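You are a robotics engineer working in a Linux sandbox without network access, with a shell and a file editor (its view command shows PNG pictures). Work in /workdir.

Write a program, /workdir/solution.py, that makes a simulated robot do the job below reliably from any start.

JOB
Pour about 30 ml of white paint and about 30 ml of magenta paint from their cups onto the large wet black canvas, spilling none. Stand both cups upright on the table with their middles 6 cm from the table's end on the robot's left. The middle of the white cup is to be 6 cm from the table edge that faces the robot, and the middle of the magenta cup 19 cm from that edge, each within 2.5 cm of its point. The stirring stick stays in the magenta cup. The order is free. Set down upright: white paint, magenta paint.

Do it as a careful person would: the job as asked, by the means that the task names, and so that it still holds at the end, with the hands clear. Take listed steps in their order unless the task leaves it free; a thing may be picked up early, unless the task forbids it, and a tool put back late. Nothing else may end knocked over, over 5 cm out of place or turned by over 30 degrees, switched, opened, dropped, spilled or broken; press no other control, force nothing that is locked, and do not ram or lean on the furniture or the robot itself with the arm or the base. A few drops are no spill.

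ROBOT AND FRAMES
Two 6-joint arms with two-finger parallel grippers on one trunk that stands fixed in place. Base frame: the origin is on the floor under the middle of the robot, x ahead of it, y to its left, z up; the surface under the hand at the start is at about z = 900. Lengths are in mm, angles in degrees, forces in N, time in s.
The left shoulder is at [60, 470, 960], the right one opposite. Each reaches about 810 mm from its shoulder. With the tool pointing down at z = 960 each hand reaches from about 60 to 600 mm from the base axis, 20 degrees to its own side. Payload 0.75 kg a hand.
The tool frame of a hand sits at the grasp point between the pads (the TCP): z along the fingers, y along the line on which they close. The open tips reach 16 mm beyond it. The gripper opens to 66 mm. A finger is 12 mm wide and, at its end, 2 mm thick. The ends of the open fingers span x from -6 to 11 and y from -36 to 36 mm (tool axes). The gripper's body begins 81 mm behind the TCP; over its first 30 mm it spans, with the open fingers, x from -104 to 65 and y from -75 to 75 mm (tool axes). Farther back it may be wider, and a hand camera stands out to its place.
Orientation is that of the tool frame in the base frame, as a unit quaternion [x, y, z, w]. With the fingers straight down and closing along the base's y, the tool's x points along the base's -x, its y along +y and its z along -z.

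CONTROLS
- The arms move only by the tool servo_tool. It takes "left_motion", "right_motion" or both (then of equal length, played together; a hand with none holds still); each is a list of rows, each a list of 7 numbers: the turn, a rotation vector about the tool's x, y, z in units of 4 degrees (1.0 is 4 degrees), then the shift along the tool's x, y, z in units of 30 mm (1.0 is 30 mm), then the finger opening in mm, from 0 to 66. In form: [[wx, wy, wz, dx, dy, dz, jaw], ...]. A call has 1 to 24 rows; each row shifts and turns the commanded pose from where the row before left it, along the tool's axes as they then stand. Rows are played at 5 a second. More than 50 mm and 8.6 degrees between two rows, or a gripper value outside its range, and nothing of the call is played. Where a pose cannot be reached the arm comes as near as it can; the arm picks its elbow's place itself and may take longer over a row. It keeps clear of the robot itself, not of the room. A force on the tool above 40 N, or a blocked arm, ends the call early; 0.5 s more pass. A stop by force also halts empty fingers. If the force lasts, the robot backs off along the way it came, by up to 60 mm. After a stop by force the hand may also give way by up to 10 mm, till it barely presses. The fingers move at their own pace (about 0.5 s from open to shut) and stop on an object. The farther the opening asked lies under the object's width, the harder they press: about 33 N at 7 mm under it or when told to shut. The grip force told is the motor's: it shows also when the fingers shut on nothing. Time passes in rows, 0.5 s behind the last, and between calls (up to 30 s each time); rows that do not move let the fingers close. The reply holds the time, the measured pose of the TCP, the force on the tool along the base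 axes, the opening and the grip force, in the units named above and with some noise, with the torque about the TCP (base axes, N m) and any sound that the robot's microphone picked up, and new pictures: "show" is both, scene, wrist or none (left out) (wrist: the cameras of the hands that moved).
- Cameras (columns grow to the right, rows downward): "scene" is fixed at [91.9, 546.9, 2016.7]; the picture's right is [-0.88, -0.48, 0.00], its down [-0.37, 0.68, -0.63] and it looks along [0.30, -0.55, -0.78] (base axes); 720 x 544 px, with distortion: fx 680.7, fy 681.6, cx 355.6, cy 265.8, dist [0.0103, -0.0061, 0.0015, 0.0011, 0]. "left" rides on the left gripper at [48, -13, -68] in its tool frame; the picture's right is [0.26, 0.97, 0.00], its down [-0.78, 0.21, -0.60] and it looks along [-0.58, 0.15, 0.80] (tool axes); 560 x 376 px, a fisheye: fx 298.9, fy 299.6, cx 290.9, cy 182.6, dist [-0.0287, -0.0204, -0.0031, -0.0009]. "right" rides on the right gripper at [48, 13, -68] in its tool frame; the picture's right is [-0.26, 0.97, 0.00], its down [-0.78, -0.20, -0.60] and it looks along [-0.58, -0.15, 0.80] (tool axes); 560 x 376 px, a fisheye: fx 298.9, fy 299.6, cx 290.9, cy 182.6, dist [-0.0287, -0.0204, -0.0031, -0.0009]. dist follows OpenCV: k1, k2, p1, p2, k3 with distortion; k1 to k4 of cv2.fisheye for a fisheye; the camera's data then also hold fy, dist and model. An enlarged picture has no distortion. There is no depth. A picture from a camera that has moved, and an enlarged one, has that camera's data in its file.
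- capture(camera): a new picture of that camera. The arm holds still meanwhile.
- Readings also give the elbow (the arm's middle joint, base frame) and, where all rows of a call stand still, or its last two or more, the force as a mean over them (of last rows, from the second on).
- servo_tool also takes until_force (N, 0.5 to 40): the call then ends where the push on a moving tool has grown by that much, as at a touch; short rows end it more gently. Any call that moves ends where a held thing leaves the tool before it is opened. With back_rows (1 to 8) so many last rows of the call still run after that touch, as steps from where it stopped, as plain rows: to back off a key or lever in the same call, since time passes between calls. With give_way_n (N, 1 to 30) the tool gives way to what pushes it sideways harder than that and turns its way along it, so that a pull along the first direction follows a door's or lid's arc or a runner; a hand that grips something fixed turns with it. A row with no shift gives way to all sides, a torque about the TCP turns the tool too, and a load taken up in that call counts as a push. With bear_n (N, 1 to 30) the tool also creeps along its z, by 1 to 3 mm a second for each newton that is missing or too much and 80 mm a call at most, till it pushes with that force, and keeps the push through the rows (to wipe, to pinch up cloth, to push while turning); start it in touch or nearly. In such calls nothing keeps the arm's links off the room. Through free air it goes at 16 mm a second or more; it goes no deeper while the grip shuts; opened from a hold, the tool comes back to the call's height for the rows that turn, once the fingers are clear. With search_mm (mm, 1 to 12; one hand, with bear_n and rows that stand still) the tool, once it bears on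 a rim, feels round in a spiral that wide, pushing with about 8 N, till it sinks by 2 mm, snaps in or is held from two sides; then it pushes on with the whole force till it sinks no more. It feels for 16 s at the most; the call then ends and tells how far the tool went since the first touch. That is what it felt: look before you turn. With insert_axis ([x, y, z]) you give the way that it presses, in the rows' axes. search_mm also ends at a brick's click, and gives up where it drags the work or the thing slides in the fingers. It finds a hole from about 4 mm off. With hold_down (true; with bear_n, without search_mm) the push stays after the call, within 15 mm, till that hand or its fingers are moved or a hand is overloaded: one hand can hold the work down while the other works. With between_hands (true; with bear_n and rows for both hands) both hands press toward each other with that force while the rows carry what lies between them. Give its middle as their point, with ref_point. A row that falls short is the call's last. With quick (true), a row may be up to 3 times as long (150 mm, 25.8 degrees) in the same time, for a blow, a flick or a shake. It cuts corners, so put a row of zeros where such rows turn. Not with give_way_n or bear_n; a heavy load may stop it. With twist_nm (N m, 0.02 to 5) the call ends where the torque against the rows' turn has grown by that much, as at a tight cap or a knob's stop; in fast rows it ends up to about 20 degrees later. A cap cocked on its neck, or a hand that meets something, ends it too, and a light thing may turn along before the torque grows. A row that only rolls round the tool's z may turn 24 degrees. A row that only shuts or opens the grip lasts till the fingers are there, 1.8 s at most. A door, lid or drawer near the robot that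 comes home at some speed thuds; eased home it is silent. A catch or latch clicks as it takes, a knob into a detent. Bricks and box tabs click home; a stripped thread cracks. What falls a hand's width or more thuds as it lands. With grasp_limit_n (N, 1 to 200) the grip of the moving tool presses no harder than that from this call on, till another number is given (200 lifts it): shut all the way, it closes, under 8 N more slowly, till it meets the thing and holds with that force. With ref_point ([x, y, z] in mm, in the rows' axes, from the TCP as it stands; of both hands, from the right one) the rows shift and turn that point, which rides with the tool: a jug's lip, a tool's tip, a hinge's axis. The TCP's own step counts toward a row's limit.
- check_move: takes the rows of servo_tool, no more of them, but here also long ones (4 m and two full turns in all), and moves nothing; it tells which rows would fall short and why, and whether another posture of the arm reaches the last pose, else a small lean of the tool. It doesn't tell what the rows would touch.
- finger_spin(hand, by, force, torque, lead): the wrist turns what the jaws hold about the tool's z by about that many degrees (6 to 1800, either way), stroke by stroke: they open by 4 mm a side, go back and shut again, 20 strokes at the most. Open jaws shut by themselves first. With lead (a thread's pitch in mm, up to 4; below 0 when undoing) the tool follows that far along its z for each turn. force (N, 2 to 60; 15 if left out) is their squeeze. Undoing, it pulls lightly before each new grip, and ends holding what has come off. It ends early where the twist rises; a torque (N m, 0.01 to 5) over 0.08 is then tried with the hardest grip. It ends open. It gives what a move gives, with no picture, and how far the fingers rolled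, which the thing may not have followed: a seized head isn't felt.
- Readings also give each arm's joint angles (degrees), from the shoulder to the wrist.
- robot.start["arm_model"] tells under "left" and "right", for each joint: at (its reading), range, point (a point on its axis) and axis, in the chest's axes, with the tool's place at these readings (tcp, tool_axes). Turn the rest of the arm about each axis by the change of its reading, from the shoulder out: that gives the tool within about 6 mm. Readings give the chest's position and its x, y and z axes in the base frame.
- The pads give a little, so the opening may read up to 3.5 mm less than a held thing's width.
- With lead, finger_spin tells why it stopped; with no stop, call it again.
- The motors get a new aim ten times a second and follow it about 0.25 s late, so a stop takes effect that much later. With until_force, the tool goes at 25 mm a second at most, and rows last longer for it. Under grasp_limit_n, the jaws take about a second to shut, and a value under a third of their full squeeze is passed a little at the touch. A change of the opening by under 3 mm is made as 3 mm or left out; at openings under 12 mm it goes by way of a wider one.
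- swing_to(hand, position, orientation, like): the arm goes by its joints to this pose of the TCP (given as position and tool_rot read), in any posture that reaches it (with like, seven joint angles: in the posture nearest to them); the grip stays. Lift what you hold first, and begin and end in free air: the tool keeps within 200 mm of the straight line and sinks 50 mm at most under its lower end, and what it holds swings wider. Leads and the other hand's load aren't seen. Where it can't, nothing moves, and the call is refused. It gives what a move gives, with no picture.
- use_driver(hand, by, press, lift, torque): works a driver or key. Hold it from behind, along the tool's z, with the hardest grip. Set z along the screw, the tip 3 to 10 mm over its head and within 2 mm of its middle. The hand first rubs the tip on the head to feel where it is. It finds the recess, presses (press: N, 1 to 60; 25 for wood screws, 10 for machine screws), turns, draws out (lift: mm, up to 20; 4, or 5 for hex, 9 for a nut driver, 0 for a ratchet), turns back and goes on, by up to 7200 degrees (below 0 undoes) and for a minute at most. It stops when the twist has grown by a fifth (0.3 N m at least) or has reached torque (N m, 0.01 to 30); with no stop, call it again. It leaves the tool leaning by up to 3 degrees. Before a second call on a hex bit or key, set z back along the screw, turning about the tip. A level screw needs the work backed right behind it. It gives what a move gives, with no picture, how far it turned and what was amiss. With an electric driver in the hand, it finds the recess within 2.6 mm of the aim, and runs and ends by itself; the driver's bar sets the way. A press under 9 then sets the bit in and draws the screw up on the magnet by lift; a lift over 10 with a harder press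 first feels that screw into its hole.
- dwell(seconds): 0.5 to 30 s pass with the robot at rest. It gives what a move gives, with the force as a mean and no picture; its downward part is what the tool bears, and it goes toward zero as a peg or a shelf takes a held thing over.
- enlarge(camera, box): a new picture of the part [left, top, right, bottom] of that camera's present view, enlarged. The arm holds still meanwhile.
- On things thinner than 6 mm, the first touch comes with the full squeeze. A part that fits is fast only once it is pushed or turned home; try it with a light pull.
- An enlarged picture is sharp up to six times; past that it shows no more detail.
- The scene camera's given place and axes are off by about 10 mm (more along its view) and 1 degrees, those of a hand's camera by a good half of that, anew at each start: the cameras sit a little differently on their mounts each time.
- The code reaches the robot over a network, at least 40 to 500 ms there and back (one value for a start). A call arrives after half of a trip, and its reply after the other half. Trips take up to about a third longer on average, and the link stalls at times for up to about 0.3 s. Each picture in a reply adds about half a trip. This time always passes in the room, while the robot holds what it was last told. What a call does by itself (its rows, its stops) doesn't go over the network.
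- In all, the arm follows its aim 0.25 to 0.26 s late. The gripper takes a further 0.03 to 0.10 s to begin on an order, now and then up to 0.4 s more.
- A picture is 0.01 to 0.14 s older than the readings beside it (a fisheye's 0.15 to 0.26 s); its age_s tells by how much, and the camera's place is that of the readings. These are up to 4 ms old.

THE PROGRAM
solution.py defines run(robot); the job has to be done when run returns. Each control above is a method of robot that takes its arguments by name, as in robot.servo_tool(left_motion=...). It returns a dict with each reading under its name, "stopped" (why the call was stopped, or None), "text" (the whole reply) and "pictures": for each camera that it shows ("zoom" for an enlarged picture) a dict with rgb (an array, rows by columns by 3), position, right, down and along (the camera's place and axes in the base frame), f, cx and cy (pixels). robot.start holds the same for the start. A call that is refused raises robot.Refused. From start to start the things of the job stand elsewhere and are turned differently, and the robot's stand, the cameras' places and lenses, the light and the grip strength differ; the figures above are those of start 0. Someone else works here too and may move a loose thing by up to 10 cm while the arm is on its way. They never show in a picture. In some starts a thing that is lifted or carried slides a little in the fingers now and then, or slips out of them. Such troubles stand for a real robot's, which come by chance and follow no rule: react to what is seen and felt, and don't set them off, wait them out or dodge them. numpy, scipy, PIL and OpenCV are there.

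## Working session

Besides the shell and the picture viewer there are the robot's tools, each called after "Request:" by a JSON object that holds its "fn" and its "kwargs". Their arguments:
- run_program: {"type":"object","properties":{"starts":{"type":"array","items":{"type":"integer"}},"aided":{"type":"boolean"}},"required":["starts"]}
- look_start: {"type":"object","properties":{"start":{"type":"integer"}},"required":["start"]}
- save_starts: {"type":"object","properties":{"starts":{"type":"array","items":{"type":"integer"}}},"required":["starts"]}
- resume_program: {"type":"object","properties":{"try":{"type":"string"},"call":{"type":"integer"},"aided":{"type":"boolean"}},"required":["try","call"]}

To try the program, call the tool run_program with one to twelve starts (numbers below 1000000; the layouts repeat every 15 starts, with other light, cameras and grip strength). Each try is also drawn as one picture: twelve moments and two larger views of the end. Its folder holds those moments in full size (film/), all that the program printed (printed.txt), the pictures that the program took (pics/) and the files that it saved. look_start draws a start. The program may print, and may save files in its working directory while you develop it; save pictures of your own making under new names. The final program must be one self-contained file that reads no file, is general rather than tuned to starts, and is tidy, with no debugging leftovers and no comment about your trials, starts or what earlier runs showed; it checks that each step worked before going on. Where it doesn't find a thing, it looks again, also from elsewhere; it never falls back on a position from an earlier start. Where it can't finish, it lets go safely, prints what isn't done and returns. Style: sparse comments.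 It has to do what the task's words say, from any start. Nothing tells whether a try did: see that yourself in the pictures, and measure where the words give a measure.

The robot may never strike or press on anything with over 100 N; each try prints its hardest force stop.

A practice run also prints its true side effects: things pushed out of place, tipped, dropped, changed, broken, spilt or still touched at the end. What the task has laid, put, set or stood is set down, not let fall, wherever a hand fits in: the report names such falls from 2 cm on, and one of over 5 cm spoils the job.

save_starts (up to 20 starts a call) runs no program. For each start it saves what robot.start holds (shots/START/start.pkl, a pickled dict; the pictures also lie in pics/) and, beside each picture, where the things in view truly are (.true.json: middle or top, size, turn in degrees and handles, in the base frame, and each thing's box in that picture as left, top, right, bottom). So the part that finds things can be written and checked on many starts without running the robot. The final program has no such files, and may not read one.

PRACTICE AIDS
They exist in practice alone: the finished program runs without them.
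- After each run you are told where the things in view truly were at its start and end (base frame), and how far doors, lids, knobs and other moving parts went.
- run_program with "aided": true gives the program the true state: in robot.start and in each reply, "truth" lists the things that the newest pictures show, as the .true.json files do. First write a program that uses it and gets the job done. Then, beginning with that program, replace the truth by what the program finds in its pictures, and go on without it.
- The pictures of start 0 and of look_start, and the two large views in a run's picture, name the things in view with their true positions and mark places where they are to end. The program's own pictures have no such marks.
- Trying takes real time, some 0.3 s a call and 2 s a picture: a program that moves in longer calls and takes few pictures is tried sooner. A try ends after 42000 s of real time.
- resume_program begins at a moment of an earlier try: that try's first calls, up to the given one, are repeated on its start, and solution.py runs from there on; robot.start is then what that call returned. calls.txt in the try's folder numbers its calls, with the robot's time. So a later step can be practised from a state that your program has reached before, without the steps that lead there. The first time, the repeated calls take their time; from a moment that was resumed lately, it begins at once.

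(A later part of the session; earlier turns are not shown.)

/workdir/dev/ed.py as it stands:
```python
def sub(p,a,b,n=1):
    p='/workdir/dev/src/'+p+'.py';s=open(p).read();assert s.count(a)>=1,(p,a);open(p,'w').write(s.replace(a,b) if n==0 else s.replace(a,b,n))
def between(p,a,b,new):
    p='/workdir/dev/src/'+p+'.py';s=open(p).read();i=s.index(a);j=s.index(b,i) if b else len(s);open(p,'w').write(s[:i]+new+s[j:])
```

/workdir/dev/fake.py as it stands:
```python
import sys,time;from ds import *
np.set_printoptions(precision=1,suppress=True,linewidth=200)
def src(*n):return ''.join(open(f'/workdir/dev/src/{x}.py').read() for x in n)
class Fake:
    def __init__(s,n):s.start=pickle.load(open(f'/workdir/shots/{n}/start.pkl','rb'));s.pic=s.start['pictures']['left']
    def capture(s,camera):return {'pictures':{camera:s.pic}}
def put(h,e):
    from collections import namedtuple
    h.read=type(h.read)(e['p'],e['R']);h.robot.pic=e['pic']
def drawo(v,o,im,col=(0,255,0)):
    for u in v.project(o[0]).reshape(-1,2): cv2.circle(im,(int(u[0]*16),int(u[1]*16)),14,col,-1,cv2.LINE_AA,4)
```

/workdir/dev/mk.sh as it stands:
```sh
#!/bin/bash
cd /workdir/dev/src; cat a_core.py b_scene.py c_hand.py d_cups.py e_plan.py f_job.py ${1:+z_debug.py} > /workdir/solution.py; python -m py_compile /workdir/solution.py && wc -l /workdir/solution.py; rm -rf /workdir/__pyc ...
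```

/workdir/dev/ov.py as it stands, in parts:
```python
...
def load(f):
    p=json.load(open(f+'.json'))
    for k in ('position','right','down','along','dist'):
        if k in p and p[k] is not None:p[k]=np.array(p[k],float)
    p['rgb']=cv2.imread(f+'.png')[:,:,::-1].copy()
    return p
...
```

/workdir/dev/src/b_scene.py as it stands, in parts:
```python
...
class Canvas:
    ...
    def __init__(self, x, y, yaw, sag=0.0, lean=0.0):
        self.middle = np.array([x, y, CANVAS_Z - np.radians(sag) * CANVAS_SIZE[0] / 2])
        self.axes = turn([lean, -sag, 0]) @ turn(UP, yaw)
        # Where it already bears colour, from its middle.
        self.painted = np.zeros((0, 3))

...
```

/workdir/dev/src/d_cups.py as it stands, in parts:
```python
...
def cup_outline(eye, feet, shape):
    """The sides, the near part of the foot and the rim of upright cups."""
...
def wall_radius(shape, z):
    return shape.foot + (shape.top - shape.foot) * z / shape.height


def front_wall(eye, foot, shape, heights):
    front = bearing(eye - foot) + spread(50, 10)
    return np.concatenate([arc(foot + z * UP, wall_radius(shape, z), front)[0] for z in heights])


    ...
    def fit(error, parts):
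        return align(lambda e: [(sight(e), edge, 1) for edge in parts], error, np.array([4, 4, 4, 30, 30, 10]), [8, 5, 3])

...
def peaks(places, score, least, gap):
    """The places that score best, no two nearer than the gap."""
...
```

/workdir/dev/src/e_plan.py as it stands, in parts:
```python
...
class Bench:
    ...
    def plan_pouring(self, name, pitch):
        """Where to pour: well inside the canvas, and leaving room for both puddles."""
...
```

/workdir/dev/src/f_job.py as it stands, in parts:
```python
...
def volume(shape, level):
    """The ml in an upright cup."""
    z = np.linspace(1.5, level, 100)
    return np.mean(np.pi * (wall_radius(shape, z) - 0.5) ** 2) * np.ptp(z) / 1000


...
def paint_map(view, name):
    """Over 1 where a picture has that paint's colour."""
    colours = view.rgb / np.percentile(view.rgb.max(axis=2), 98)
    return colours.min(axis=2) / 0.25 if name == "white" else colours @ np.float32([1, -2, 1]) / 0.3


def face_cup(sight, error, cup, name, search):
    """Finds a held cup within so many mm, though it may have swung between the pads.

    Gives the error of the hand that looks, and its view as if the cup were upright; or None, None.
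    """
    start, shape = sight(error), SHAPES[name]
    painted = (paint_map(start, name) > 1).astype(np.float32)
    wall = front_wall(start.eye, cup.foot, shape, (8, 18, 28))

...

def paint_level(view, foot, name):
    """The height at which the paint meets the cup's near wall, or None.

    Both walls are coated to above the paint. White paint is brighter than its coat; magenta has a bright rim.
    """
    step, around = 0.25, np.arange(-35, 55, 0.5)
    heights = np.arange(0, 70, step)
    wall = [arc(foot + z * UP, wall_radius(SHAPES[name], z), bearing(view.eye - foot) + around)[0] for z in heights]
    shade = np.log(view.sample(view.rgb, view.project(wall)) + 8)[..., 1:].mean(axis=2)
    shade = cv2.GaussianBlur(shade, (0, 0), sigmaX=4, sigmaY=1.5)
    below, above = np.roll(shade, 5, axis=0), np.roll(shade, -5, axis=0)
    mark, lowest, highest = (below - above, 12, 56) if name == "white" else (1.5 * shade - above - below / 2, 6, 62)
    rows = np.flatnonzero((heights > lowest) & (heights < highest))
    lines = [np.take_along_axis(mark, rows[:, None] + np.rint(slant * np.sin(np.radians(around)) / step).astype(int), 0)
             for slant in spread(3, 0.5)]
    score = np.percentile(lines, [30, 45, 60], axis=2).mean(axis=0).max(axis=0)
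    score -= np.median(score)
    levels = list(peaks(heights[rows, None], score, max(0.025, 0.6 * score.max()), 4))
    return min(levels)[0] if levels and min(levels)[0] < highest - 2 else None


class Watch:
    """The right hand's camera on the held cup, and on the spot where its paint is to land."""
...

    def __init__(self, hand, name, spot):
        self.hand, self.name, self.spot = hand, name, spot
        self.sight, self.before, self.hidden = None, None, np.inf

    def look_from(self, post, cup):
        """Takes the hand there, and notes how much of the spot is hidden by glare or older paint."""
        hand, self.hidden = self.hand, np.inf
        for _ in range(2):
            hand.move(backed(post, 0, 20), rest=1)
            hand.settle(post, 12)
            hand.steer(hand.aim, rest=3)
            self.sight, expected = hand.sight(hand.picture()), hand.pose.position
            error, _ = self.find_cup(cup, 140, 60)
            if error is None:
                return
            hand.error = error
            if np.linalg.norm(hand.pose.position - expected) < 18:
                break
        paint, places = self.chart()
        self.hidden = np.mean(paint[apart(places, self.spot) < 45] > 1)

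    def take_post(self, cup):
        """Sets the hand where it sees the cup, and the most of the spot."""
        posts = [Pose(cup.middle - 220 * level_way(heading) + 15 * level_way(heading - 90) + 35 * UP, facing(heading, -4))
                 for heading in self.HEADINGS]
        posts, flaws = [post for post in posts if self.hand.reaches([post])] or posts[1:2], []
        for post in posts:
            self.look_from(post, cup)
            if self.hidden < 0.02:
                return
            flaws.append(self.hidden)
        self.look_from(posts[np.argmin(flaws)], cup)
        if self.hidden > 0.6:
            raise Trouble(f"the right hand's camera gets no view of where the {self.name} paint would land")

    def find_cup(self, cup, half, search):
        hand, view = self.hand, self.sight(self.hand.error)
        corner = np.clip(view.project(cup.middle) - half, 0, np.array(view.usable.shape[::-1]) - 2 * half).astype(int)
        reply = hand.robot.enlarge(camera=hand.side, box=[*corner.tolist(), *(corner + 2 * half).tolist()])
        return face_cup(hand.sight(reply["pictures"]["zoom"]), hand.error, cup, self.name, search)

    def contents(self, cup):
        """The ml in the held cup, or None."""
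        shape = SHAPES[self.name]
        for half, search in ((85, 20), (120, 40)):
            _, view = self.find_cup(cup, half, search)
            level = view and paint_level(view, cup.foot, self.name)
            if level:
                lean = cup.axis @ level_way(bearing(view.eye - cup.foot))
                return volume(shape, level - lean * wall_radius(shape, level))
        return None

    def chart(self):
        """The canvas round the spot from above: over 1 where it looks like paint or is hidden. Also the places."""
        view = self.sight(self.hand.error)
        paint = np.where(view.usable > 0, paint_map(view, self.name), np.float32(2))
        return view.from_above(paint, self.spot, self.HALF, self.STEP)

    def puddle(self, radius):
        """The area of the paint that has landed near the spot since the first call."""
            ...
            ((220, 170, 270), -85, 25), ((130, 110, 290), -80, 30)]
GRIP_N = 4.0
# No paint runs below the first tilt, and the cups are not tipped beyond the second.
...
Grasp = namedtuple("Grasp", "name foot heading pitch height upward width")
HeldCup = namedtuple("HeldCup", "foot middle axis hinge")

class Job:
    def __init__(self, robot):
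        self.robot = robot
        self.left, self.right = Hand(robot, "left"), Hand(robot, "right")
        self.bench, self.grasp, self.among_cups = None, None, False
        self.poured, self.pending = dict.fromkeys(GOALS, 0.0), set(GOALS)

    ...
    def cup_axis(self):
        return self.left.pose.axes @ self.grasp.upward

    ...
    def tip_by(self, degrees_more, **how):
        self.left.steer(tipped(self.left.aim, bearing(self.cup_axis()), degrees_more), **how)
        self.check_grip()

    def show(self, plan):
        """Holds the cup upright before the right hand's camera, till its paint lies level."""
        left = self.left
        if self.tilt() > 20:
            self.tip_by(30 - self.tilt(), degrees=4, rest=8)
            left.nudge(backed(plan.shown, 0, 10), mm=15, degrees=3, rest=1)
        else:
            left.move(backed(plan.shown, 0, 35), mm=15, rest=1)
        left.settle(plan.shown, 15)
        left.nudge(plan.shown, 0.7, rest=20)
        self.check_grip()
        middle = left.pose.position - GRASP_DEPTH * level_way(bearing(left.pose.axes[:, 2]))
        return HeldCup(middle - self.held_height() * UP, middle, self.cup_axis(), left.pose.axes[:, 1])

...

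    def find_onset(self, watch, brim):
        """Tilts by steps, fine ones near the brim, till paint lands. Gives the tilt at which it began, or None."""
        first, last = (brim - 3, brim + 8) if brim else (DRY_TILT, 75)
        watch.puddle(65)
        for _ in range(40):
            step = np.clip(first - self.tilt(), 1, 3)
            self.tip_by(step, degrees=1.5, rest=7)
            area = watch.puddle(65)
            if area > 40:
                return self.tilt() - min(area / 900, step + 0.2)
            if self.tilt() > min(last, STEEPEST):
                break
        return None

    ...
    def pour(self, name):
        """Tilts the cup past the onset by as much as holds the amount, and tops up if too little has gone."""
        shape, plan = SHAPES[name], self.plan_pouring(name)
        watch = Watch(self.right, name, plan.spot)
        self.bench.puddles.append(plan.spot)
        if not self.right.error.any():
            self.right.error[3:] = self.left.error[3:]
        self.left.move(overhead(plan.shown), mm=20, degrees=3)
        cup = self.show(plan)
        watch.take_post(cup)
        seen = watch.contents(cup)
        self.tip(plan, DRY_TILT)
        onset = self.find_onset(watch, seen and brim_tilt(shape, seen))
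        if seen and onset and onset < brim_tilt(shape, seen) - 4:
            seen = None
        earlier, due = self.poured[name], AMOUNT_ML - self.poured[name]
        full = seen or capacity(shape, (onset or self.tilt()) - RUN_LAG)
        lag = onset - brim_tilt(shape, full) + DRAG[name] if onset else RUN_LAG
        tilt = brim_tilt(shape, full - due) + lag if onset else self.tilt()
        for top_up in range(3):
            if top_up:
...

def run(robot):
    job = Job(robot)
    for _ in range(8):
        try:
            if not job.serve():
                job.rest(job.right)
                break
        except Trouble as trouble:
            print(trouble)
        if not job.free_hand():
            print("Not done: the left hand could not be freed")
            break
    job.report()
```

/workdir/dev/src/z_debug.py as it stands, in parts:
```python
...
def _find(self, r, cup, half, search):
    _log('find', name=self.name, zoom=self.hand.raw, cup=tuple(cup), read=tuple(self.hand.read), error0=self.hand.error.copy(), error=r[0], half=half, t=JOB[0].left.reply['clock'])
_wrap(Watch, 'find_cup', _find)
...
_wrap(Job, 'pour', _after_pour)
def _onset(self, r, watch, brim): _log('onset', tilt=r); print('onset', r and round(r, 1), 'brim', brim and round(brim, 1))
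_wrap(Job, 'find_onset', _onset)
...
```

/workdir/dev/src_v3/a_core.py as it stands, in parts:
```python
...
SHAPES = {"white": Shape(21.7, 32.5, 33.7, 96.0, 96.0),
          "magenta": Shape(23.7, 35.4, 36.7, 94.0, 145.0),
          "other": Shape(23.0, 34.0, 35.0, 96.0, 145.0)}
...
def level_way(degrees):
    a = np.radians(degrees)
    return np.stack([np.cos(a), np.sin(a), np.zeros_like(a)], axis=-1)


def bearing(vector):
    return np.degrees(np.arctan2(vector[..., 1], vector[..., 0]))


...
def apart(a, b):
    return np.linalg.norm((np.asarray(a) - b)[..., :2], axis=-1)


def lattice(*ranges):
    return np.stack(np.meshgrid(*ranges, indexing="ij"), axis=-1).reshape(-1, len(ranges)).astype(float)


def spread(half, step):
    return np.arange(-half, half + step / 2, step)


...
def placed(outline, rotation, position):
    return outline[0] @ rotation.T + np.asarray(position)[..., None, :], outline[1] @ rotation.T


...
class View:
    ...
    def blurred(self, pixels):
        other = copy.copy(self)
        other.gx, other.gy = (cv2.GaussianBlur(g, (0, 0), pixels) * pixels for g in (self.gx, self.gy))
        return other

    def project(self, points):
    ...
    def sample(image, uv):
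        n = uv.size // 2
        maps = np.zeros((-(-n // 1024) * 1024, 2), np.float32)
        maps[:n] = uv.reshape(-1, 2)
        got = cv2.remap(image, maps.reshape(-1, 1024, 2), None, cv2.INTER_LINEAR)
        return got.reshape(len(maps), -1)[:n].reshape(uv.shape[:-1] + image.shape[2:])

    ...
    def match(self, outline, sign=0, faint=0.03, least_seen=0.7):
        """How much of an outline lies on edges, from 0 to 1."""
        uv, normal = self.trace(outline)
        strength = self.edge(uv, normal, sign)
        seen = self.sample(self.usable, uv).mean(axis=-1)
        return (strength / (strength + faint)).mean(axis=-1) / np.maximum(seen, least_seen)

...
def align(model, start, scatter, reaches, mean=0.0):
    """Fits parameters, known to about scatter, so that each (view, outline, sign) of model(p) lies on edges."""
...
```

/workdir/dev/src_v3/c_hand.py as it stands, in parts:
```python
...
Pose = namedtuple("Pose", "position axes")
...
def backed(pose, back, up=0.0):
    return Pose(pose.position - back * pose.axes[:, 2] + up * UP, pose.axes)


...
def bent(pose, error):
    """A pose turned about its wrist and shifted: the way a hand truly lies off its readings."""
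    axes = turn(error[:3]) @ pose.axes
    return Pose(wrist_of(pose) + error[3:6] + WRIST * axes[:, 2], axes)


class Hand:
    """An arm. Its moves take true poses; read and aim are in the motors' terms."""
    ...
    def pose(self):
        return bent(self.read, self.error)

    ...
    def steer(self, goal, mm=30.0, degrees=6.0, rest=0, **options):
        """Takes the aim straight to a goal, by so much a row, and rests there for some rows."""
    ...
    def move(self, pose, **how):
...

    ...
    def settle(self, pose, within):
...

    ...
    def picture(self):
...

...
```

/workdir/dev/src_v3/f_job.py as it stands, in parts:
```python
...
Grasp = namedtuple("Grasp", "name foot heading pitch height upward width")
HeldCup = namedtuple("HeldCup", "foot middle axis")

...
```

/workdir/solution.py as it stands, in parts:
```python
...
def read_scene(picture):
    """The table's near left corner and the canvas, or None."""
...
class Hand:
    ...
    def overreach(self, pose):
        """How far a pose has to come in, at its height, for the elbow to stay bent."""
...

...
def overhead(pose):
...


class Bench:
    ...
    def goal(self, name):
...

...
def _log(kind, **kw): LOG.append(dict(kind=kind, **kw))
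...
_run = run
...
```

View /tmp/a.png

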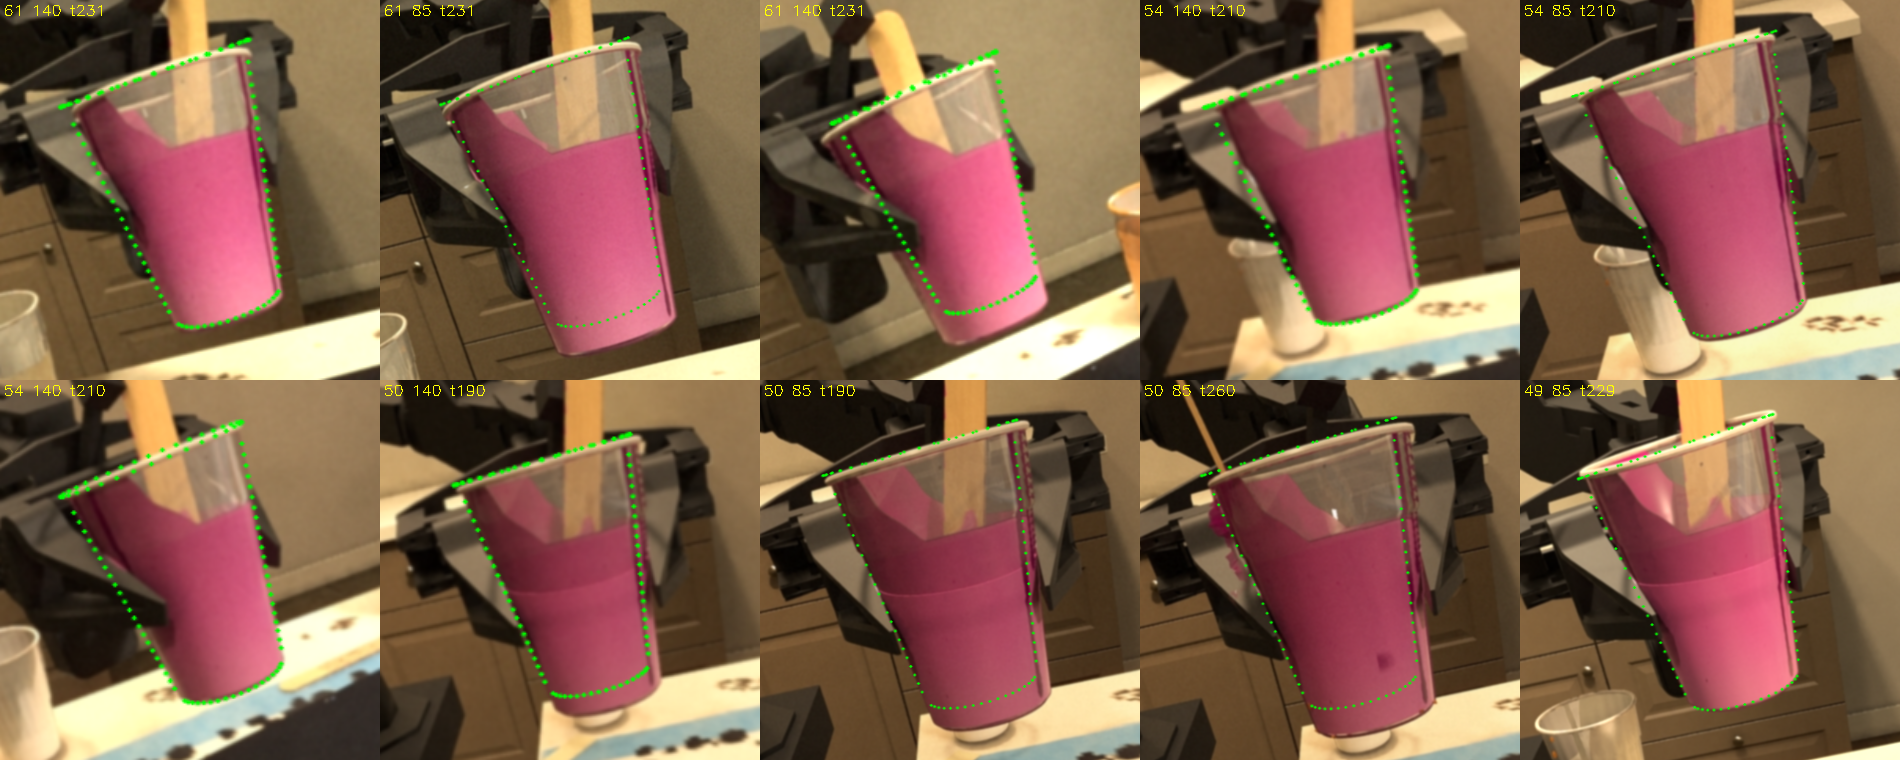

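```bash
cd /workdir/dev; python - <<'E'
from ed import *
between('f_job','def face_cup(','def paint_level(','''def face_cup(sight, error, foot, name, search):
    """The error of a hand whose camera looks at a cup, searched for so many mm, and how well the cup shows."""
    start, shape = sight(error), SHAPES[name]
    painted = (paint_map(start, name) > 1).astype(np.float32)
    wall = front_wall(start.eye, foot, shape, (8, 18, 28))

    def model(e):
        return [(sight(e), cup_outline(sight(e).eye, foot, shape), 0)]

    def rate(view, shifts=np.zeros((1, 3)), faint=0.03):
        coloured = view.sample(painted, view.project(wall - shifts[:, None])).mean(axis=1) > 0.55
        return view.match(placed(cup_outline(view.eye, foot, shape), np.eye(3), -shifts), 0, faint) * coloured

    shifts = lattice(spread(search, search / 20), spread(search, search / 20), spread(search, search / 5)) @ start.axes
    blur = start.focal[0] / np.linalg.norm(foot - start.eye) * search / 30
    fits = [align(model, error + np.r_[0, 0, 0, shift], np.array([3.5, 3.5, 3.5, 15, 15, 15]),
                  [4 * blur, 3 * blur, 2 * blur, 3, 3], error)
            for shift in itertools.islice(peaks(shifts, rate(start.blurred(blur), shifts, 0.06), 0, search / 5), 5)]
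    return max(((e, rate(sight(e))[0]) for e in fits), key=lambda fit: fit[1], default=(error, 0))


''')
between('f_job','    def look_from(self','    def take_post(','''    def look_from(self, post, cup):
        """Takes the hand there, and notes how much of the spot is hidden by glare or older paint."""
        hand = self.hand
        for _ in range(2):
            hand.move(backed(post, 0, 20), rest=1)
            hand.settle(post, 12)
            hand.steer(hand.aim, rest=3)
            self.sight, expected = hand.sight(hand.picture()), hand.pose.position
            _, error, shows = self.find_cup(cup, 140, 30 if self.oriented else 60)
            if shows > 0.4:
                hand.error, self.oriented = error, True
            if np.linalg.norm(hand.pose.position - expected) < 18:
                break
        paint, places = self.chart()
        self.hidden = np.mean(paint[apart(places, self.spot) < 45] > 1) if self.oriented else 1.0

''')
between('f_job','    def find_cup(self','    def chart(self)','''    def find_cup(self, cup, half, search):
        """Enlarges the held cup. Gives that view, the hand's error by it, and how well the cup shows."""
        hand, view = self.hand, self.sight(self.hand.error)
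        corner = np.clip(view.project(cup.middle) - half, 0, np.array(view.usable.shape[::-1]) - 2 * half).astype(int)
        reply = hand.robot.enlarge(camera=hand.side, box=[*corner.tolist(), *(corner + 2 * half).tolist()])
        sight = hand.sight(reply["pictures"]["zoom"])
        error, shows = face_cup(sight, hand.error, cup.foot, self.name, search)
        return sight(error), error, shows

    def contents(self, cup):
        """The ml in the held cup, or None."""
        shape = SHAPES[self.name]
        for half, search in ((85, 20), (120, 40)):
            view, _, shows = self.find_cup(cup, half, search)
            level = shows > 0.53 and paint_level(view, cup.foot, self.name)
            if level:
                lean = cup.axis @ level_way(bearing(view.eye - cup.foot))
                return volume(shape, level - lean * wall_radius(shape, level))
        return None

''')
between('f_job','    def __init__(self, hand, name, spot)','    def look_from(','''    def __init__(self, hand):
        self.hand, self.oriented = hand, False
        self.name = self.spot = self.sight = self.before = self.hidden = None

''')
sub('f_job','''    def take_post(self, cup):
        """Sets the hand where it sees the cup, and the most of the spot."""
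''','''    def take_post(self, name, cup, spot):
        """Sets the hand where it sees the cup, and the most of the spot."""
        self.name, self.spot, self.before = name, spot, None
''')
sub('f_job','''        shape, plan = SHAPES[name], self.plan_pouring(name)
        watch = Watch(self.right, name, plan.spot)
        self.bench.puddles.append(plan.spot)
        if not self.right.error.any():
''','''        shape, watch, plan = SHAPES[name], self.watch, self.plan_pouring(name)
        self.bench.puddles.append(plan.spot)
        if not watch.oriented:
''')
sub('f_job','watch.take_post(cup)','watch.take_post(name, cup, plan.spot)')
sub('f_job','self.find_onset(watch, seen','self.find_onset(seen')
sub('f_job','def find_onset(self, watch, brim)','def find_onset(self, brim)')
sub('f_job','''        watch.puddle(65)
        for _ in range(40):''','''        self.watch.puddle(65)
        for _ in range(40):''')
sub('f_job','area = watch.puddle(65)','area = self.watch.puddle(65)')
sub('f_job','''        self.bench, self.grasp, self.among_cups = None, None, False
''','''        self.watch = Watch(self.right)
        self.bench, self.grasp, self.among_cups = None, None, False
''')
sub('f_job','"foot middle axis hinge")','"foot middle axis")')
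sub('f_job','self.cup_axis(), left.pose.axes[:, 1])','self.cup_axis())')
sub('z_debug',"error=r[0], half","error=r[1] if r[2] > .35 else None, shows=r[2], half")
sub('z_debug',"def _onset(self, r, watch, brim)","def _onset(self, r, brim)")
E
cat > t_face.py <<'E'
from rp import *
import pickle, multiprocessing as mp, time
S=[(r,e) for r,e in pickle.load(open('finds.pkl','rb')) if e['t']<300 and r[:3]!='016']
first={}
for i,(r,e) in enumerate(S):first.setdefault(r,i)
def one(i):
    run,e=S[i];h=Hand(Fake(int(run.split('start')[1])%15),'right');h.read=Pose(*e['read']);s=h.sight(e['zoom']);f=e['cup'][0];n=e['name']
    er,q=face_cup(s,e['error0'],f,n,{140:60 if first[run]==i else 30,85:20,120:40}[e['half']])
    d=np.nan if e['error'] is None else np.linalg.norm(s(er).eye-s(e['error']).eye)
    d0=np.linalg.norm(bent(h.read,er).position-bent(h.read,e['error0']).position)
    return q,d,f"{run[9:]} {n[0]} {e['half']} t{e['t']:.0f} q{q:.2f} l {paint_level(s(er),f,n)} vs old {d:.0f} moved {d0:.0f}"
if __name__=='__main__':
    with mp.Pool(2) as p:R=p.map(one,range(len(S)))
    print(len(R))
    for q,d,t in R:
        if q<.58 or not d<6:print(t)
E
time python t_face.py; cat t_plan.py | head -30
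```

```text
93
35 w 140 t58 q0.66 l 44.75 vs old 6 moved 8
50 m 140 t190 q0.63 l 55.0 vs old 6 moved 2
50 m 85 t190 q0.55 l 54.75 vs old 0 moved 3
50 m 85 t260 q0.56 l None vs old 0 moved 8
51 m 140 t180 q0.63 l 52.5 vs old 12 moved 7
54 m 85 t210 q0.57 l None vs old 0 moved 5
54 m 140 t210 q0.49 l None vs old 33 moved 5
54 m 140 t210 q0.18 l None vs old 49 moved 32
54 m 85 t210 q0.00 l 33.0 vs old nan moved 0
54 m 120 t210 q0.20 l None vs old 27 moved 34
54 m 85 t293 q0.00 l 38.75 vs old nan moved 0
54 m 120 t293 q0.26 l None vs old 48 moved 32
61 m 140 t231 q0.55 l None vs old 6 moved 1
61 m 85 t231 q0.51 l None vs old 0 moved 4
61 m 120 t231 q0.55 l None vs old 0 moved 6
61 m 140 t231 q0.44 l 6.25 vs old 33 moved 13
61 m 140 t231 q0.00 l None vs old 26 moved 23
61 m 85 t231 q0.00 l 14.0 vs old 5 moved 0
from fake import *
exec(src('a_core','b_scene','c_hand','d_cups','e_plan','f_job'))
for s in range(15):
    r=Fake(s);h=Hand(r,'left');hr=Hand(r,'right');T=truth(s);tb=T['island top']['centre'];c0=np.array([tb[0]-591,tb[1]+729,900]);tc=T['large wet canvas']
    h.joints=h.joints_for(Pose(c0+[100,220,260],facing(-80,17)),h.joints);hr.joints=hr.joints_for(Pose(np.array([400,-420,1180.]),facing(80,70)),hr.joints)
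    lk=''.join('y' if h.reaches([Pose(c0+o,facing(a,b))]) else 'N' for o,a,b in LOOKOUTS)
    b=Bench(h,c0,Canvas(*tc['centre'][:2],tc['yaw']));b.cups={n:at_height(T[n+' paint cup']['centre'],900) for n in GOALS};b.cups['other']=c0+[443,-72,0]
    out=[];t=time.time()
    for n in GOALS:
        w=b.way_in(n,b.cups[n]);spot,shown,P,to=b.plan_pouring(n,w[1]);b.puddles.append(spot);foot,hd=b.place_for(n,w[1])
        posts=''.join('y' if hr.reaches([Pose(shown.position-220*level_way(a)+15*level_way(a-90)+35*UP,facing(a,-4))]) else 'N' for a in Watch.HEADINGS)
        A=overhead(holding(b.cups[n],*w));B=overhead(shown);B=Pose(B.position+max(h.overreach(B),0)*level_way(bearing(h.shoulder-wrist_of(B))),B.axes);C=overhead(holding(foot,hd,w[1]))
        def line(a,c):return [Pose(a.position+(c.position-a.position)*k-40*UP,turn(turn_vector(c.axes@a.axes.T),k)@a.axes) for k in np.linspace(0,1,12)]
        rm=b.room(line(A,B)+line(B,backed(shown,0,10))+line(B,C),n)
        out.append(f"{n[0]} {w[0]:.0f} {spot[:2].round()} m{b.canvas.margin(spot):.0f}/{b.pool_margin(spot):.0f} r{apart(spot,h.shoulder):.0f} h{bearing(P.axes[:,2]):.0f} z{P.position[2]:.0f} sh{apart(shown.position,P.position):.0f},{shown.position[2]:.0f} ov{h.overreach(overhead(shown)):.0f},{h.overreach(backed(shown,0,45)):.0f} room{rm:.0f} {posts} put{apart(foot,b.goal(n)):.0f} |");b.cups[n]=foot
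    print(s,lk,*out,f'sep {apart(*b.puddles):.0f} {time.time()-t:.1f}s')
real	1m4.504s
user	1m49.619s
sys	0m12.433s
```

```bash
cd /workdir/dev; python - <<'E'
s=open('t_plan.py').read()
s=s.replace("    out=[];t=time.time()","    import pickle;b.canvas.painted=read_scene(pickle.load(open(f'/workdir/shots/{s}/start.pkl','rb'))['pictures']['scene'])[1].painted\n    out=[];t=time.time()")
s=s.replace("r{apart(spot,h.shoulder):.0f} h","bare{apart(spot,b.canvas.middle+b.canvas.painted).min():.0f} r{apart(spot,h.shoulder):.0f} h").replace(" ov{h.overreach(overhead(shown)):.0f},{h.overreach(backed(shown,0,45)):.0f}","").replace(" z{P.position[2]:.0f}","").replace(" put{apart(foot,b.goal(n)):.0f}","")
open('t_plan.py','w').write(s)
E
python t_plan.py; sed -i 's/^GRIP_N = 4.0/GRIP_N = 8.0/' src/f_job.py; ./mk.sh d; sed -i 's/^GRIP_N = 8.0/GRIP_N = 4.0/' src/f_job.py; grep -n "^GRIP_N" /workdir/solution.py; cat t_chain.py | head -40
```

```text
0 yyyyy w -70 [ 520. -103.] m116/116 bare180 r735 h-65 sh30,1100 room14 yyNy | m -70 [584. -31.] m126/126 bare203 r725 h-58 sh65,1100 room66 yyNy | sep 96 1.0s
1 yyyyy w -70 [ 419. -177.] m118/118 bare187 r740 h-75 sh65,1100 room48 yyyy | m -70 [ 502. -111.] m126/126 bare105 r730 h-67 sh65,1100 room73 yyyy | sep 106 1.0s
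2 yyyyy w -70 [ 492. -131.] m108/108 bare109 r740 h-68 sh65,1100 room27 yyyy | m -70 [ 422. -164.] m124/124 bare177 r730 h-74 sh65,1100 room70 yyyy | sep 78 0.7s
3 yyyyy w -50 [ 452. -157.] m123/106 bare120 r740 h-72 sh65,1100 room33 yyyy | m -70 [ 397. -177.] m138/121 bare171 r730 h-76 sh65,1100 room58 yyyy | sep 59 1.0s
4 yyyyy w -70 [402. -47.] m119/113 bare124 r620 h-76 sh65,1100 room44 yyyy | m -70 [ 506. -101.] m158/158 bare55 r725 h-66 sh65,1100 room46 yyyy | sep 117 1.0s
5 yyyNy w -50 [ 399. -182.] m134/112 bare182 r735 h-76 sh65,1100 room52 yyyy | m -70 [ 447. -149.] m144/127 bare135 r730 h-72 sh65,1100 room63 yyyy | sep 58 1.2s
6 yyyyy w -85 [ 523. -107.] m121/121 bare90 r740 h-65 sh30,1100 room15 yyNy | m -70 [ 422. -163.] m149/126 bare72 r730 h-74 sh65,1100 room41 yyyy | sep 116 0.6s
7 yyyyy w -70 [398. -56.] m136/114 bare133 r625 h-77 sh65,1100 room48 yyyy | m -70 [511. -92.] m174/157 bare39 r720 h-71 sh65,1100 room42 yyyy | sep 118 0.6s
8 yyyyy w -70 [560. -76.] m119/119 bare119 r740 h-62 sh30,1100 room18 yyNy | m -70 [ 448. -100.] m126/126 bare168 r690 h-76 sh65,1100 room73 yyyy | sep 114 0.6s
9 yyyNy w -70 [ 444. -163.] m144/121 bare181 r740 h-73 sh65,1100 room41 yyyy | m -70 [493. -55.] m146/129 bare116 r680 h-70 sh65,1100 room49 yyyy | sep 118 0.6s
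10 yyyyy w -80 [ 476. -141.] m120/120 bare202 r740 h-70 sh65,1100 room34 yyyy | m -70 [526. -39.] m128/128 bare157 r690 h-68 sh65,1100 room65 yyNy | sep 114 0.6s
11 yyyyy w -75 [511. -91.] m112/112 bare164 r720 h-59 sh65,1135 room18 yyNy | m -70 [517. -99.] m118/118 bare154 r730 h-65 sh65,1100 room79 yyyy | sep 10 1.5s
12 yyyyy w -70 [464. -20.] m113/113 bare126 r635 h-70 sh65,1100 room42 yyyy | m -70 [574. -48.] m137/137 bare70 r730 h-59 sh65,1100 room58 yyNy | sep 114 1.3s
13 yyyyy w -90 [ 515. -113.] m110/110 bare119 r740 h-66 sh65,1100 room16 yyNy | m -70 [ 471. -133.] m123/123 bare138 r730 h-70 sh65,1100 room78 yyyy | sep 49 1.1s
14 yyyyy w -55 [ 424. -168.] m114/114 bare119 r735 h-74 sh65,1100 room50 yyyy | m -70 [ 463. -139.] m123/123 bare128 r730 h-70 sh65,1100 room59 yyyy | sep 48 1.4s
1235 /workdir/solution.py
876:GRIP_N = 8.0
from gt import *
import multiprocessing as mp
X=dataset();G=pickle.load(open('gt.pkl','rb'))
WIDE=np.array([3.5,3.5,3.5,20,20,7.]);NARROW=np.array([2,2,2,8,8,5.])
def one(run):
    out=[];ims=[];err=np.zeros(6);doubt=WIDE;first=True
    for x in X:
        if x['run']!=run:continue
        c=x['c']
        if x['survey']:
            e=find_table_end(x['sight'],c)
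            if e is None:out.append('no table');continue
            tint=table_tint(x['sight'](e),c);err,cups,q=fit_cups(x['sight'],[e],err,doubt,c,spot_cups(x['sight'](e),c,tint),40);first=True;show=cups
        else:
            P=bent(x['read'],err);name=min(GOALS,key=lambda n:np.linalg.norm(np.cross(x['cups'][n]+46*UP-P.position,P.axes[:,2])))
            near={n:f for n,f in cups.items() if n in GOALS and apart(f,cups[name])<170}
            gs=guess_errors(x['sight'],err,c,near,name,tint)+[err]
            if not gs:out.append('no guess');continue
            err,show,q=fit_cups(x['sight'],gs,err,doubt,c,near,6);cups[name]=show[name];doubt=NARROW;first=False
        out.append(f"{run[4:]} {x['t']:.0f} {'S' if x['survey'] else 'c'} {err} "+' '.join(f"{n[0]}{(f-x['cups'][n])[:2]}{q[n]:.2f}" for n,f in show.items())+f" t{q['table']:.2f}")
        ims.append(overlay(x['sight'](err),c,show,f"{run} {x['t']:.0f}"))
    return out,ims
cv2.setNumThreads(1)
runs=sys.argv[1:] or list(END)
with mp.Pool(2) as p:R=p.map(one,runs,1)
for o,_ in R:print('\n'.join(o))
grid([i for (o,ims),r in zip(R,runs) if r=='013_start4' for i in ims],2)
```

```bash
cd /workdir/dev; python - <<'E'
from ed import *
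sub('z_debug','''def run(robot):
    try: _run(robot)''','''class _Spy:
    def __init__(self, robot): self._r = robot
    def __getattr__(self, k): return getattr(self._r, k)
    def capture(self, **k):
        r = self._r.capture(**k)
        if r.get('truth'): _log('truth', things=[t for t in r['truth'] if 'cup' in t['name'] or 'canvas' in t['name']], t=r.get('clock'))
        return r
def run(robot):
    try: _run(_Spy(robot))''')
E
sed -i 's/^GRIP_N = 4.0/GRIP_N = 8.0/' src/f_job.py; ./mk.sh d; sed -i 's/^GRIP_N = 8.0/GRIP_N = 4.0/' src/f_job.py; cat fake.py; python - <<'E'
import ast,builtins
t=ast.parse(open('/workdir/solution.py').read())
d=set(dir(builtins))
for n in ast.walk(t):
    if isinstance(n,(ast.FunctionDef,ast.ClassDef)):d.add(n.name)
    if isinstance(n,ast.Name) and isinstance(n.ctx,ast.Store):d.add(n.id)
    if isinstance(n,ast.arg):d.add(n.arg)
    if isinstance(n,ast.alias):d.add((n.asname or n.name).split('.')[0])
    if isinstance(n,ast.ExceptHandler) and n.name:d.add(n.name)
print({n.id for n in ast.walk(t) if isinstance(n,ast.Name)}-d)
E
sed -n '/^class Watch/,/^# ----.* the job/p' /workdir/solution.py
```

```text
1242 /workdir/solution.py
import sys,time;from ds import *
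np.set_printoptions(precision=1,suppress=True,linewidth=200)
def src(*n):return ''.join(open(f'/workdir/dev/src/{x}.py').read() for x in n)
class Fake:
    def __init__(s,n):s.start=pickle.load(open(f'/workdir/shots/{n}/start.pkl','rb'));s.pic=s.start['pictures']['left']
    def capture(s,camera):return {'pictures':{camera:s.pic}}
def put(h,e):
    from collections import namedtuple
    h.read=type(h.read)(e['p'],e['R']);h.robot.pic=e['pic']
def drawo(v,o,im,col=(0,255,0)):
    for u in v.project(o[0]).reshape(-1,2): cv2.circle(im,(int(u[0]*16),int(u[1]*16)),14,col,-1,cv2.LINE_AA,4)
set()
class Watch:
    """The right hand's camera on the held cup, and on the spot where its paint is to land."""
    HEADINGS, HALF, STEP = (88, 66, 102, 77), 130.0, 1.25

    def __init__(self, hand):
        self.hand, self.oriented = hand, False
        self.name = self.spot = self.sight = self.before = self.hidden = None

    def look_from(self, post, cup):
        """Takes the hand there, and notes how much of the spot is hidden by glare or older paint."""
        hand = self.hand
        for _ in range(2):
            hand.move(backed(post, 0, 20), rest=1)
            hand.settle(post, 12)
            hand.steer(hand.aim, rest=3)
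            self.sight, expected = hand.sight(hand.picture()), hand.pose.position
            _, error, shows = self.find_cup(cup, 140, 30 if self.oriented else 60)
            if shows > 0.4:
                hand.error, self.oriented = error, True
            if np.linalg.norm(hand.pose.position - expected) < 18:
                break
        paint, places = self.chart()
        self.hidden = np.mean(paint[apart(places, self.spot) < 45] > 1) if self.oriented else 1.0

    def take_post(self, name, cup, spot):
        """Sets the hand where it sees the cup, and the most of the spot."""
        self.name, self.spot, self.before = name, spot, None
        posts = [Pose(cup.middle - 220 * level_way(heading) + 15 * level_way(heading - 90) + 35 * UP, facing(heading, -4))
                 for heading in self.HEADINGS]
        posts, flaws = [post for post in posts if self.hand.reaches([post])] or posts[1:2], []
        for post in posts:
            self.look_from(post, cup)
            if self.hidden < 0.02:
                return
            flaws.append(self.hidden)
        self.look_from(posts[np.argmin(flaws)], cup)
        if self.hidden > 0.6:
            raise Trouble(f"the right hand's camera gets no view of where the {self.name} paint would land")

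    def find_cup(self, cup, half, search):
        """Enlarges the held cup. Gives that view, the hand's error by it, and how well the cup shows."""
        hand, view = self.hand, self.sight(self.hand.error)
        corner = np.clip(view.project(cup.middle) - half, 0, np.array(view.usable.shape[::-1]) - 2 * half).astype(int)
        reply = hand.robot.enlarge(camera=hand.side, box=[*corner.tolist(), *(corner + 2 * half).tolist()])
        sight = hand.sight(reply["pictures"]["zoom"])
        error, shows = face_cup(sight, hand.error, cup.foot, self.name, search)
        return sight(error), error, shows

    def contents(self, cup):
        """The ml in the held cup, or None."""
        shape = SHAPES[self.name]
        for half, search in ((85, 20), (120, 40)):
            view, _, shows = self.find_cup(cup, half, search)
            level = shows > 0.53 and paint_level(view, cup.foot, self.name)
            if level:
                lean = cup.axis @ level_way(bearing(view.eye - cup.foot))
                return volume(shape, level - lean * wall_radius(shape, level))
        return None

    def chart(self):
        """The canvas round the spot from above: over 1 where it looks like paint or is hidden. Also the places."""
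        view = self.sight(self.hand.error)
        paint = np.where(view.usable > 0, paint_map(view, self.name), np.float32(2))
        return view.from_above(paint, self.spot, self.HALF, self.STEP)

    def puddle(self, radius):
        """The area of the paint that has landed near the spot since the first call."""
        self.sight = self.hand.sight(self.hand.picture())
        paint, places = self.chart()
        if self.before is None:
            self.before = cv2.dilate(paint, np.ones((5, 5)))
        fresh = cv2.morphologyEx((paint - self.before > 1).astype(np.uint8), cv2.MORPH_OPEN, np.ones((3, 3)))
        # The cup itself shows beyond the spot.
        middle = self.spot - 15 * level_way(bearing(self.hand.pose.axes[:, 2]))
        return fresh[apart(places, middle) < radius].sum() * self.STEP ** 2


# ---------------------------------------------------------------- the job
```

Request:
{"fn": "run_program", "kwargs": {"starts": [54,61,63,64,67], "aided": true}}

```text
start 54: the program ran to its end; ended at 325 s after 177 calls; force stops 0; side effects: none; picture: runs/018_start54/film.png
truly, at the start (base frame, mm): white paint cup middle [466.0, 241.0, 948.0], turned 148.0 degrees; large wet canvas middle [604.0, -136.0, 909.0], turned 3.0 degrees; island top middle [929.0, -441.0, 881.0], turned 90.0 degrees; magenta paint cup middle [609.0, 216.0, 947.0], turned 90.0 degrees; white-dipped stirring stick middle [389.0, -489.0, 901.0], turned -75.0 degrees; silicone spatula middle [490.0, -604.0, 907.0], turned -8.0 degrees; magenta-dipped stirring stick middle [614.0, 233.0, 971.0], turned 75.0 degrees
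truly, at the end (base frame, mm): white paint cup middle [397.0, 230.0, 948.0], turned 150.0 degrees; large wet canvas middle [604.0, -136.0, 909.0], turned 3.0 degrees; island top middle [929.0, -441.0, 881.0], turned 90.0 degrees; magenta paint cup middle [525.0, 221.0, 947.0], turned 88.0 degrees; white-dipped stirring stick middle [389.0, -489.0, 901.0], turned -75.0 degrees; silicone spatula middle [490.0, -604.0, 907.0], turned -8.0 degrees; magenta-dipped stirring stick middle [521.0, 199.0, 978.0], turned -71.0 degrees; navy-dipped stirring stick middle [720.0, -582.0, 971.0], turned -157.0 degrees; measuring jug middle [747.0, -575.0, 962.0], turned -171.0 degrees; water spray bottle trigger middle [680.0, -793.0, 1080.0], turned to -0.0 degrees (shut 0.0, open 20.0); water spray bottle middle [650.0, -785.0, 1012.0], turned 165.0 degrees
truly, parts that move: torch gas knob turns from 0 (shut) to 90 (open) degrees: 0 at the start, 0 to 0 on the way, 0 at the end; torch igniter button slides from 0 (shut) to 6 (open) mm: -0 at the start, -0 to -0 on the way, -0 at the end; water spray bottle trigger turns from 0 (shut) to 20 (open) degrees: -0 at the start, -0 to -0 on the way, -0 at the end
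pick white -70.0 15.0
post 88 0.010 [  2.7   1.    0.1 -11.9   8.7 -11.4]
contents white 68.7
onset 64.8 brim 62.1
ran to 72.3 of 72.1 w -1.4
contents white 35.5
poured white 30.7 area [np.float64(6135.9375)]
pick magenta -70.0 15.0
post 88 0.000 [  5.6   1.7  -0.2 -11.2   7.2 -24.9]
contents magenta None
onset 62.7 brim None
ran to 70.7 of 70.2 w -1.3
poured magenta 29.9 area [np.float64(9235.9375)]

start 61: the program ran to its end; ended at 353 s after 162 calls; force stops 0; side effects: none; picture: runs/018_start61/film.png
truly, at the start (base frame, mm): white paint cup middle [449.0, 122.0, 948.0], turned 23.0 degrees; large wet canvas middle [609.0, -209.0, 925.0], turned 5.0 degrees; island top middle [879.0, -541.0, 881.0], turned 90.0 degrees; magenta paint cup middle [559.0, 116.0, 947.0], turned 90.0 degrees; white-dipped stirring stick middle [339.0, -589.0, 901.0], turned -75.0 degrees; silicone spatula middle [440.0, -704.0, 907.0], turned -8.0 degrees
truly, at the end (base frame, mm): white paint cup middle [350.0, 128.0, 948.0], turned 24.0 degrees; large wet canvas middle [609.0, -209.0, 925.0], turned 5.0 degrees; island top middle [879.0, -541.0, 881.0], turned 90.0 degrees; magenta paint cup middle [479.0, 129.0, 947.0], turned 87.0 degrees; white-dipped stirring stick middle [339.0, -589.0, 901.0], turned -75.0 degrees; magenta-dipped stirring stick middle [463.0, 127.0, 970.0], turned -175.0 degrees; silicone spatula middle [440.0, -704.0, 907.0], turned -8.0 degrees; navy-dipped stirring stick middle [670.0, -682.0, 971.0], turned -157.0 degrees; measuring jug middle [697.0, -675.0, 962.0], turned -171.0 degrees
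truly, parts that move: torch gas knob turns from 0 (shut) to 90 (open) degrees: 0 at the start, 0 to 0 on the way, 0 at the end; torch igniter button slides from 0 (shut) to 6 (open) mm: -0 at the start, -0 to -0 on the way, -0 at the end
pick white -70.0 15.0
post 88 0.000 [ -2.8   1.8   0.4 -15.    2.6  14.3]
contents white 66.6
onset 64.1 brim 62.6
ran to 71.6 of 71.5 w -0.2
contents white 41.9
ran to 72.7 of 72.7 w -0.2
contents white None
poured white 29.6 area [np.float64(8529.6875)]
pick magenta -70.0 15.0
post 88 0.000 [ -4.3   2.7   0.3 -14.7   3.6  23. ]
contents magenta 128.8
onset 51.3 brim 47.7
ran to 60.1 of 60.1 w -0.2
contents magenta 93.3
poured magenta 34.7 area [np.float64(11610.9375)]

start 63: the program ran to its end; ended at 335 s after 165 calls; force stops 0; side effects: none; picture: runs/018_start63/film.png
truly, at the start (base frame, mm): white paint cup middle [462.0, 138.0, 948.0], turned -26.0 degrees; large wet canvas middle [564.0, -258.0, 925.0], turned 5.0 degrees; island top middle [879.0, -541.0, 881.0], turned 90.0 degrees; magenta paint cup middle [559.0, 116.0, 947.0], turned 90.0 degrees; white-dipped stirring stick middle [339.0, -589.0, 901.0], turned -75.0 degrees; silicone spatula middle [440.0, -704.0, 907.0], turned -8.0 degrees
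truly, at the end (base frame, mm): white paint cup middle [345.0, 126.0, 948.0], turned -41.0 degrees; large wet canvas middle [562.0, -256.0, 926.0], turned 5.0 degrees; island top middle [879.0, -541.0, 881.0], turned 90.0 degrees; magenta paint cup middle [475.0, 129.0, 947.0], turned 96.0 degrees; magenta-dipped stirring stick middle [459.0, 124.0, 970.0], turned -173.0 degrees; white-dipped stirring stick middle [339.0, -589.0, 901.0], turned -75.0 degrees; silicone spatula middle [440.0, -704.0, 907.0], turned -8.0 degrees; navy-dipped stirring stick middle [670.0, -682.0, 971.0], turned -157.0 degrees; measuring jug middle [697.0, -675.0, 962.0], turned -171.0 degrees
truly, parts that move: torch gas knob turns from 0 (shut) to 90 (open) degrees: 0 at the start, 0 to 0 on the way, 0 at the end; torch igniter button slides from 0 (shut) to 6 (open) mm: -0 at the start, -0 to -0 on the way, -0 at the end
pick white -55.0 15.0
post 88 0.000 [  1.6   0.   -0.7 -49.5   5.6 -14.9]
contents white 70.6
onset 67.0 brim 61.7
ran to 74.7 of 74.3 w 0.0
contents white 36.8
poured white 31.4 area [np.float64(8473.4375)]
pick magenta -75.0 15.0
post 88 0.000 [  3.   -1.4  -0.3 -50.3  -1.4 -20.5]
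contents magenta 123.0
onset 53.1 brim 49.4
ran to 61.9 of 61.5 w 0.0
contents magenta 91.0
poured magenta 31.7 area [np.float64(10212.5)]

start 64: the program ran to its end; ended at 322 s after 149 calls; force stops 0; side effects: none; picture: runs/018_start64/film.png
truly, at the start (base frame, mm): white paint cup middle [428.0, 197.0, 948.0], turned -75.0 degrees; large wet canvas middle [554.0, -184.0, 925.0], turned 172.0 degrees; island top middle [879.0, -491.0, 881.0], turned 90.0 degrees; magenta paint cup middle [559.0, 166.0, 947.0], turned 90.0 degrees; white-dipped stirring stick middle [339.0, -539.0, 901.0], turned -75.0 degrees; silicone spatula middle [440.0, -654.0, 907.0], turned -8.0 degrees; magenta-dipped stirring stick middle [564.0, 183.0, 971.0], turned 75.0 degrees; navy-dipped stirring stick middle [670.0, -632.0, 971.0], turned -157.0 degrees
truly, at the end (base frame, mm): white paint cup middle [343.0, 179.0, 948.0], turned -75.0 degrees; large wet canvas middle [554.0, -184.0, 925.0], turned 172.0 degrees; island top middle [879.0, -491.0, 881.0], turned 90.0 degrees; magenta paint cup middle [471.0, 181.0, 947.0], turned 93.0 degrees; white-dipped stirring stick middle [339.0, -539.0, 901.0], turned -75.0 degrees; magenta-dipped stirring stick middle [461.0, 193.0, 970.0], turned 127.0 degrees; silicone spatula middle [440.0, -654.0, 907.0], turned -8.0 degrees; navy-dipped stirring stick middle [670.0, -632.0, 971.0], turned -157.0 degrees; measuring jug middle [697.0, -625.0, 962.0], turned -171.0 degrees
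truly, parts that move: torch gas knob turns from 0 (shut) to 90 (open) degrees: 0 at the start, 0 to 0 on the way, 0 at the end; torch igniter button slides from 0 (shut) to 6 (open) mm: -0 at the start, -0 to -0 on the way, -0 at the end
pick white -70.0 15.0
post 88 0.000 [ -0.6   2.5  -0.4   5.1 -22.   43.2]
contents white 77.7
onset 61.0 brim 60.0
ran to 68.2 of 68.3 w 0.0
contents white 46.9
poured white 30.7 area [np.float64(9546.875)]
pick magenta -75.0 15.0
post 88 0.000 [  0.3   2.4  -0.9   6.4 -27.9  31.1]
contents magenta 110.4
onset 52.8 brim 52.7
ran to 60.4 of 60.6 w 0.0
contents magenta None
poured magenta 28.1 area [np.float64(9137.5)]

start 67: the program ran to its end; ended at 287 s after 163 calls; force stops 0; side effects: none; picture: runs/018_start67/film.png
truly, at the start (base frame, mm): white paint cup middle [454.0, 195.0, 948.0], turned -99.0 degrees; large wet canvas middle [568.0, -150.0, 925.0], turned -179.0 degrees; island top middle [879.0, -491.0, 881.0], turned 90.0 degrees; magenta paint cup middle [559.0, 166.0, 947.0], turned 90.0 degrees; white-dipped stirring stick middle [339.0, -539.0, 901.0], turned -75.0 degrees; silicone spatula middle [440.0, -654.0, 907.0], turned -8.0 degrees; magenta-dipped stirring stick middle [564.0, 183.0, 971.0], turned 75.0 degrees; navy-dipped stirring stick middle [670.0, -632.0, 971.0], turned -157.0 degrees
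truly, at the end (base frame, mm): white paint cup middle [345.0, 178.0, 948.0], turned -98.0 degrees; large wet canvas middle [567.0, -148.0, 925.0], turned -179.0 degrees; island top middle [879.0, -491.0, 881.0], turned 90.0 degrees; magenta paint cup middle [478.0, 177.0, 947.0], turned 87.0 degrees; white-dipped stirring stick middle [339.0, -539.0, 901.0], turned -75.0 degrees; magenta-dipped stirring stick middle [462.0, 175.0, 970.0], turned -174.0 degrees; silicone spatula middle [440.0, -654.0, 907.0], turned -8.0 degrees; navy-dipped stirring stick middle [670.0, -632.0, 971.0], turned -157.0 degrees; measuring jug middle [697.0, -625.0, 962.0], turned -171.0 degrees
truly, parts that move: torch gas knob turns from 0 (shut) to 90 (open) degrees: 0 at the start, 0 to 0 on the way, 0 at the end; torch igniter button slides from 0 (shut) to 6 (open) mm: -0 at the start, -0 to -0 on the way, -0 at the end
pick white -70.0 15.0
post 88 0.000 [ -1.4   2.9   1.8 -36.8  12.8  -8.4]
contents white 67.3
onset 66.1 brim 62.5
ran to 73.4 of 73.5 w -0.6
contents white 38.0
poured white 29.5 area [np.float64(8270.3125)]
pick magenta -70.0 15.0
post 88 0.000 [ -3.    2.6   1.6 -36.5  19.1  -5.7]
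contents magenta 108.0
onset 57.5 brim 53.3
ran to 65.1 of 65.3 w -0.5
contents magenta 74.0
poured magenta 33.5 area [np.float64(11228.125)]
```

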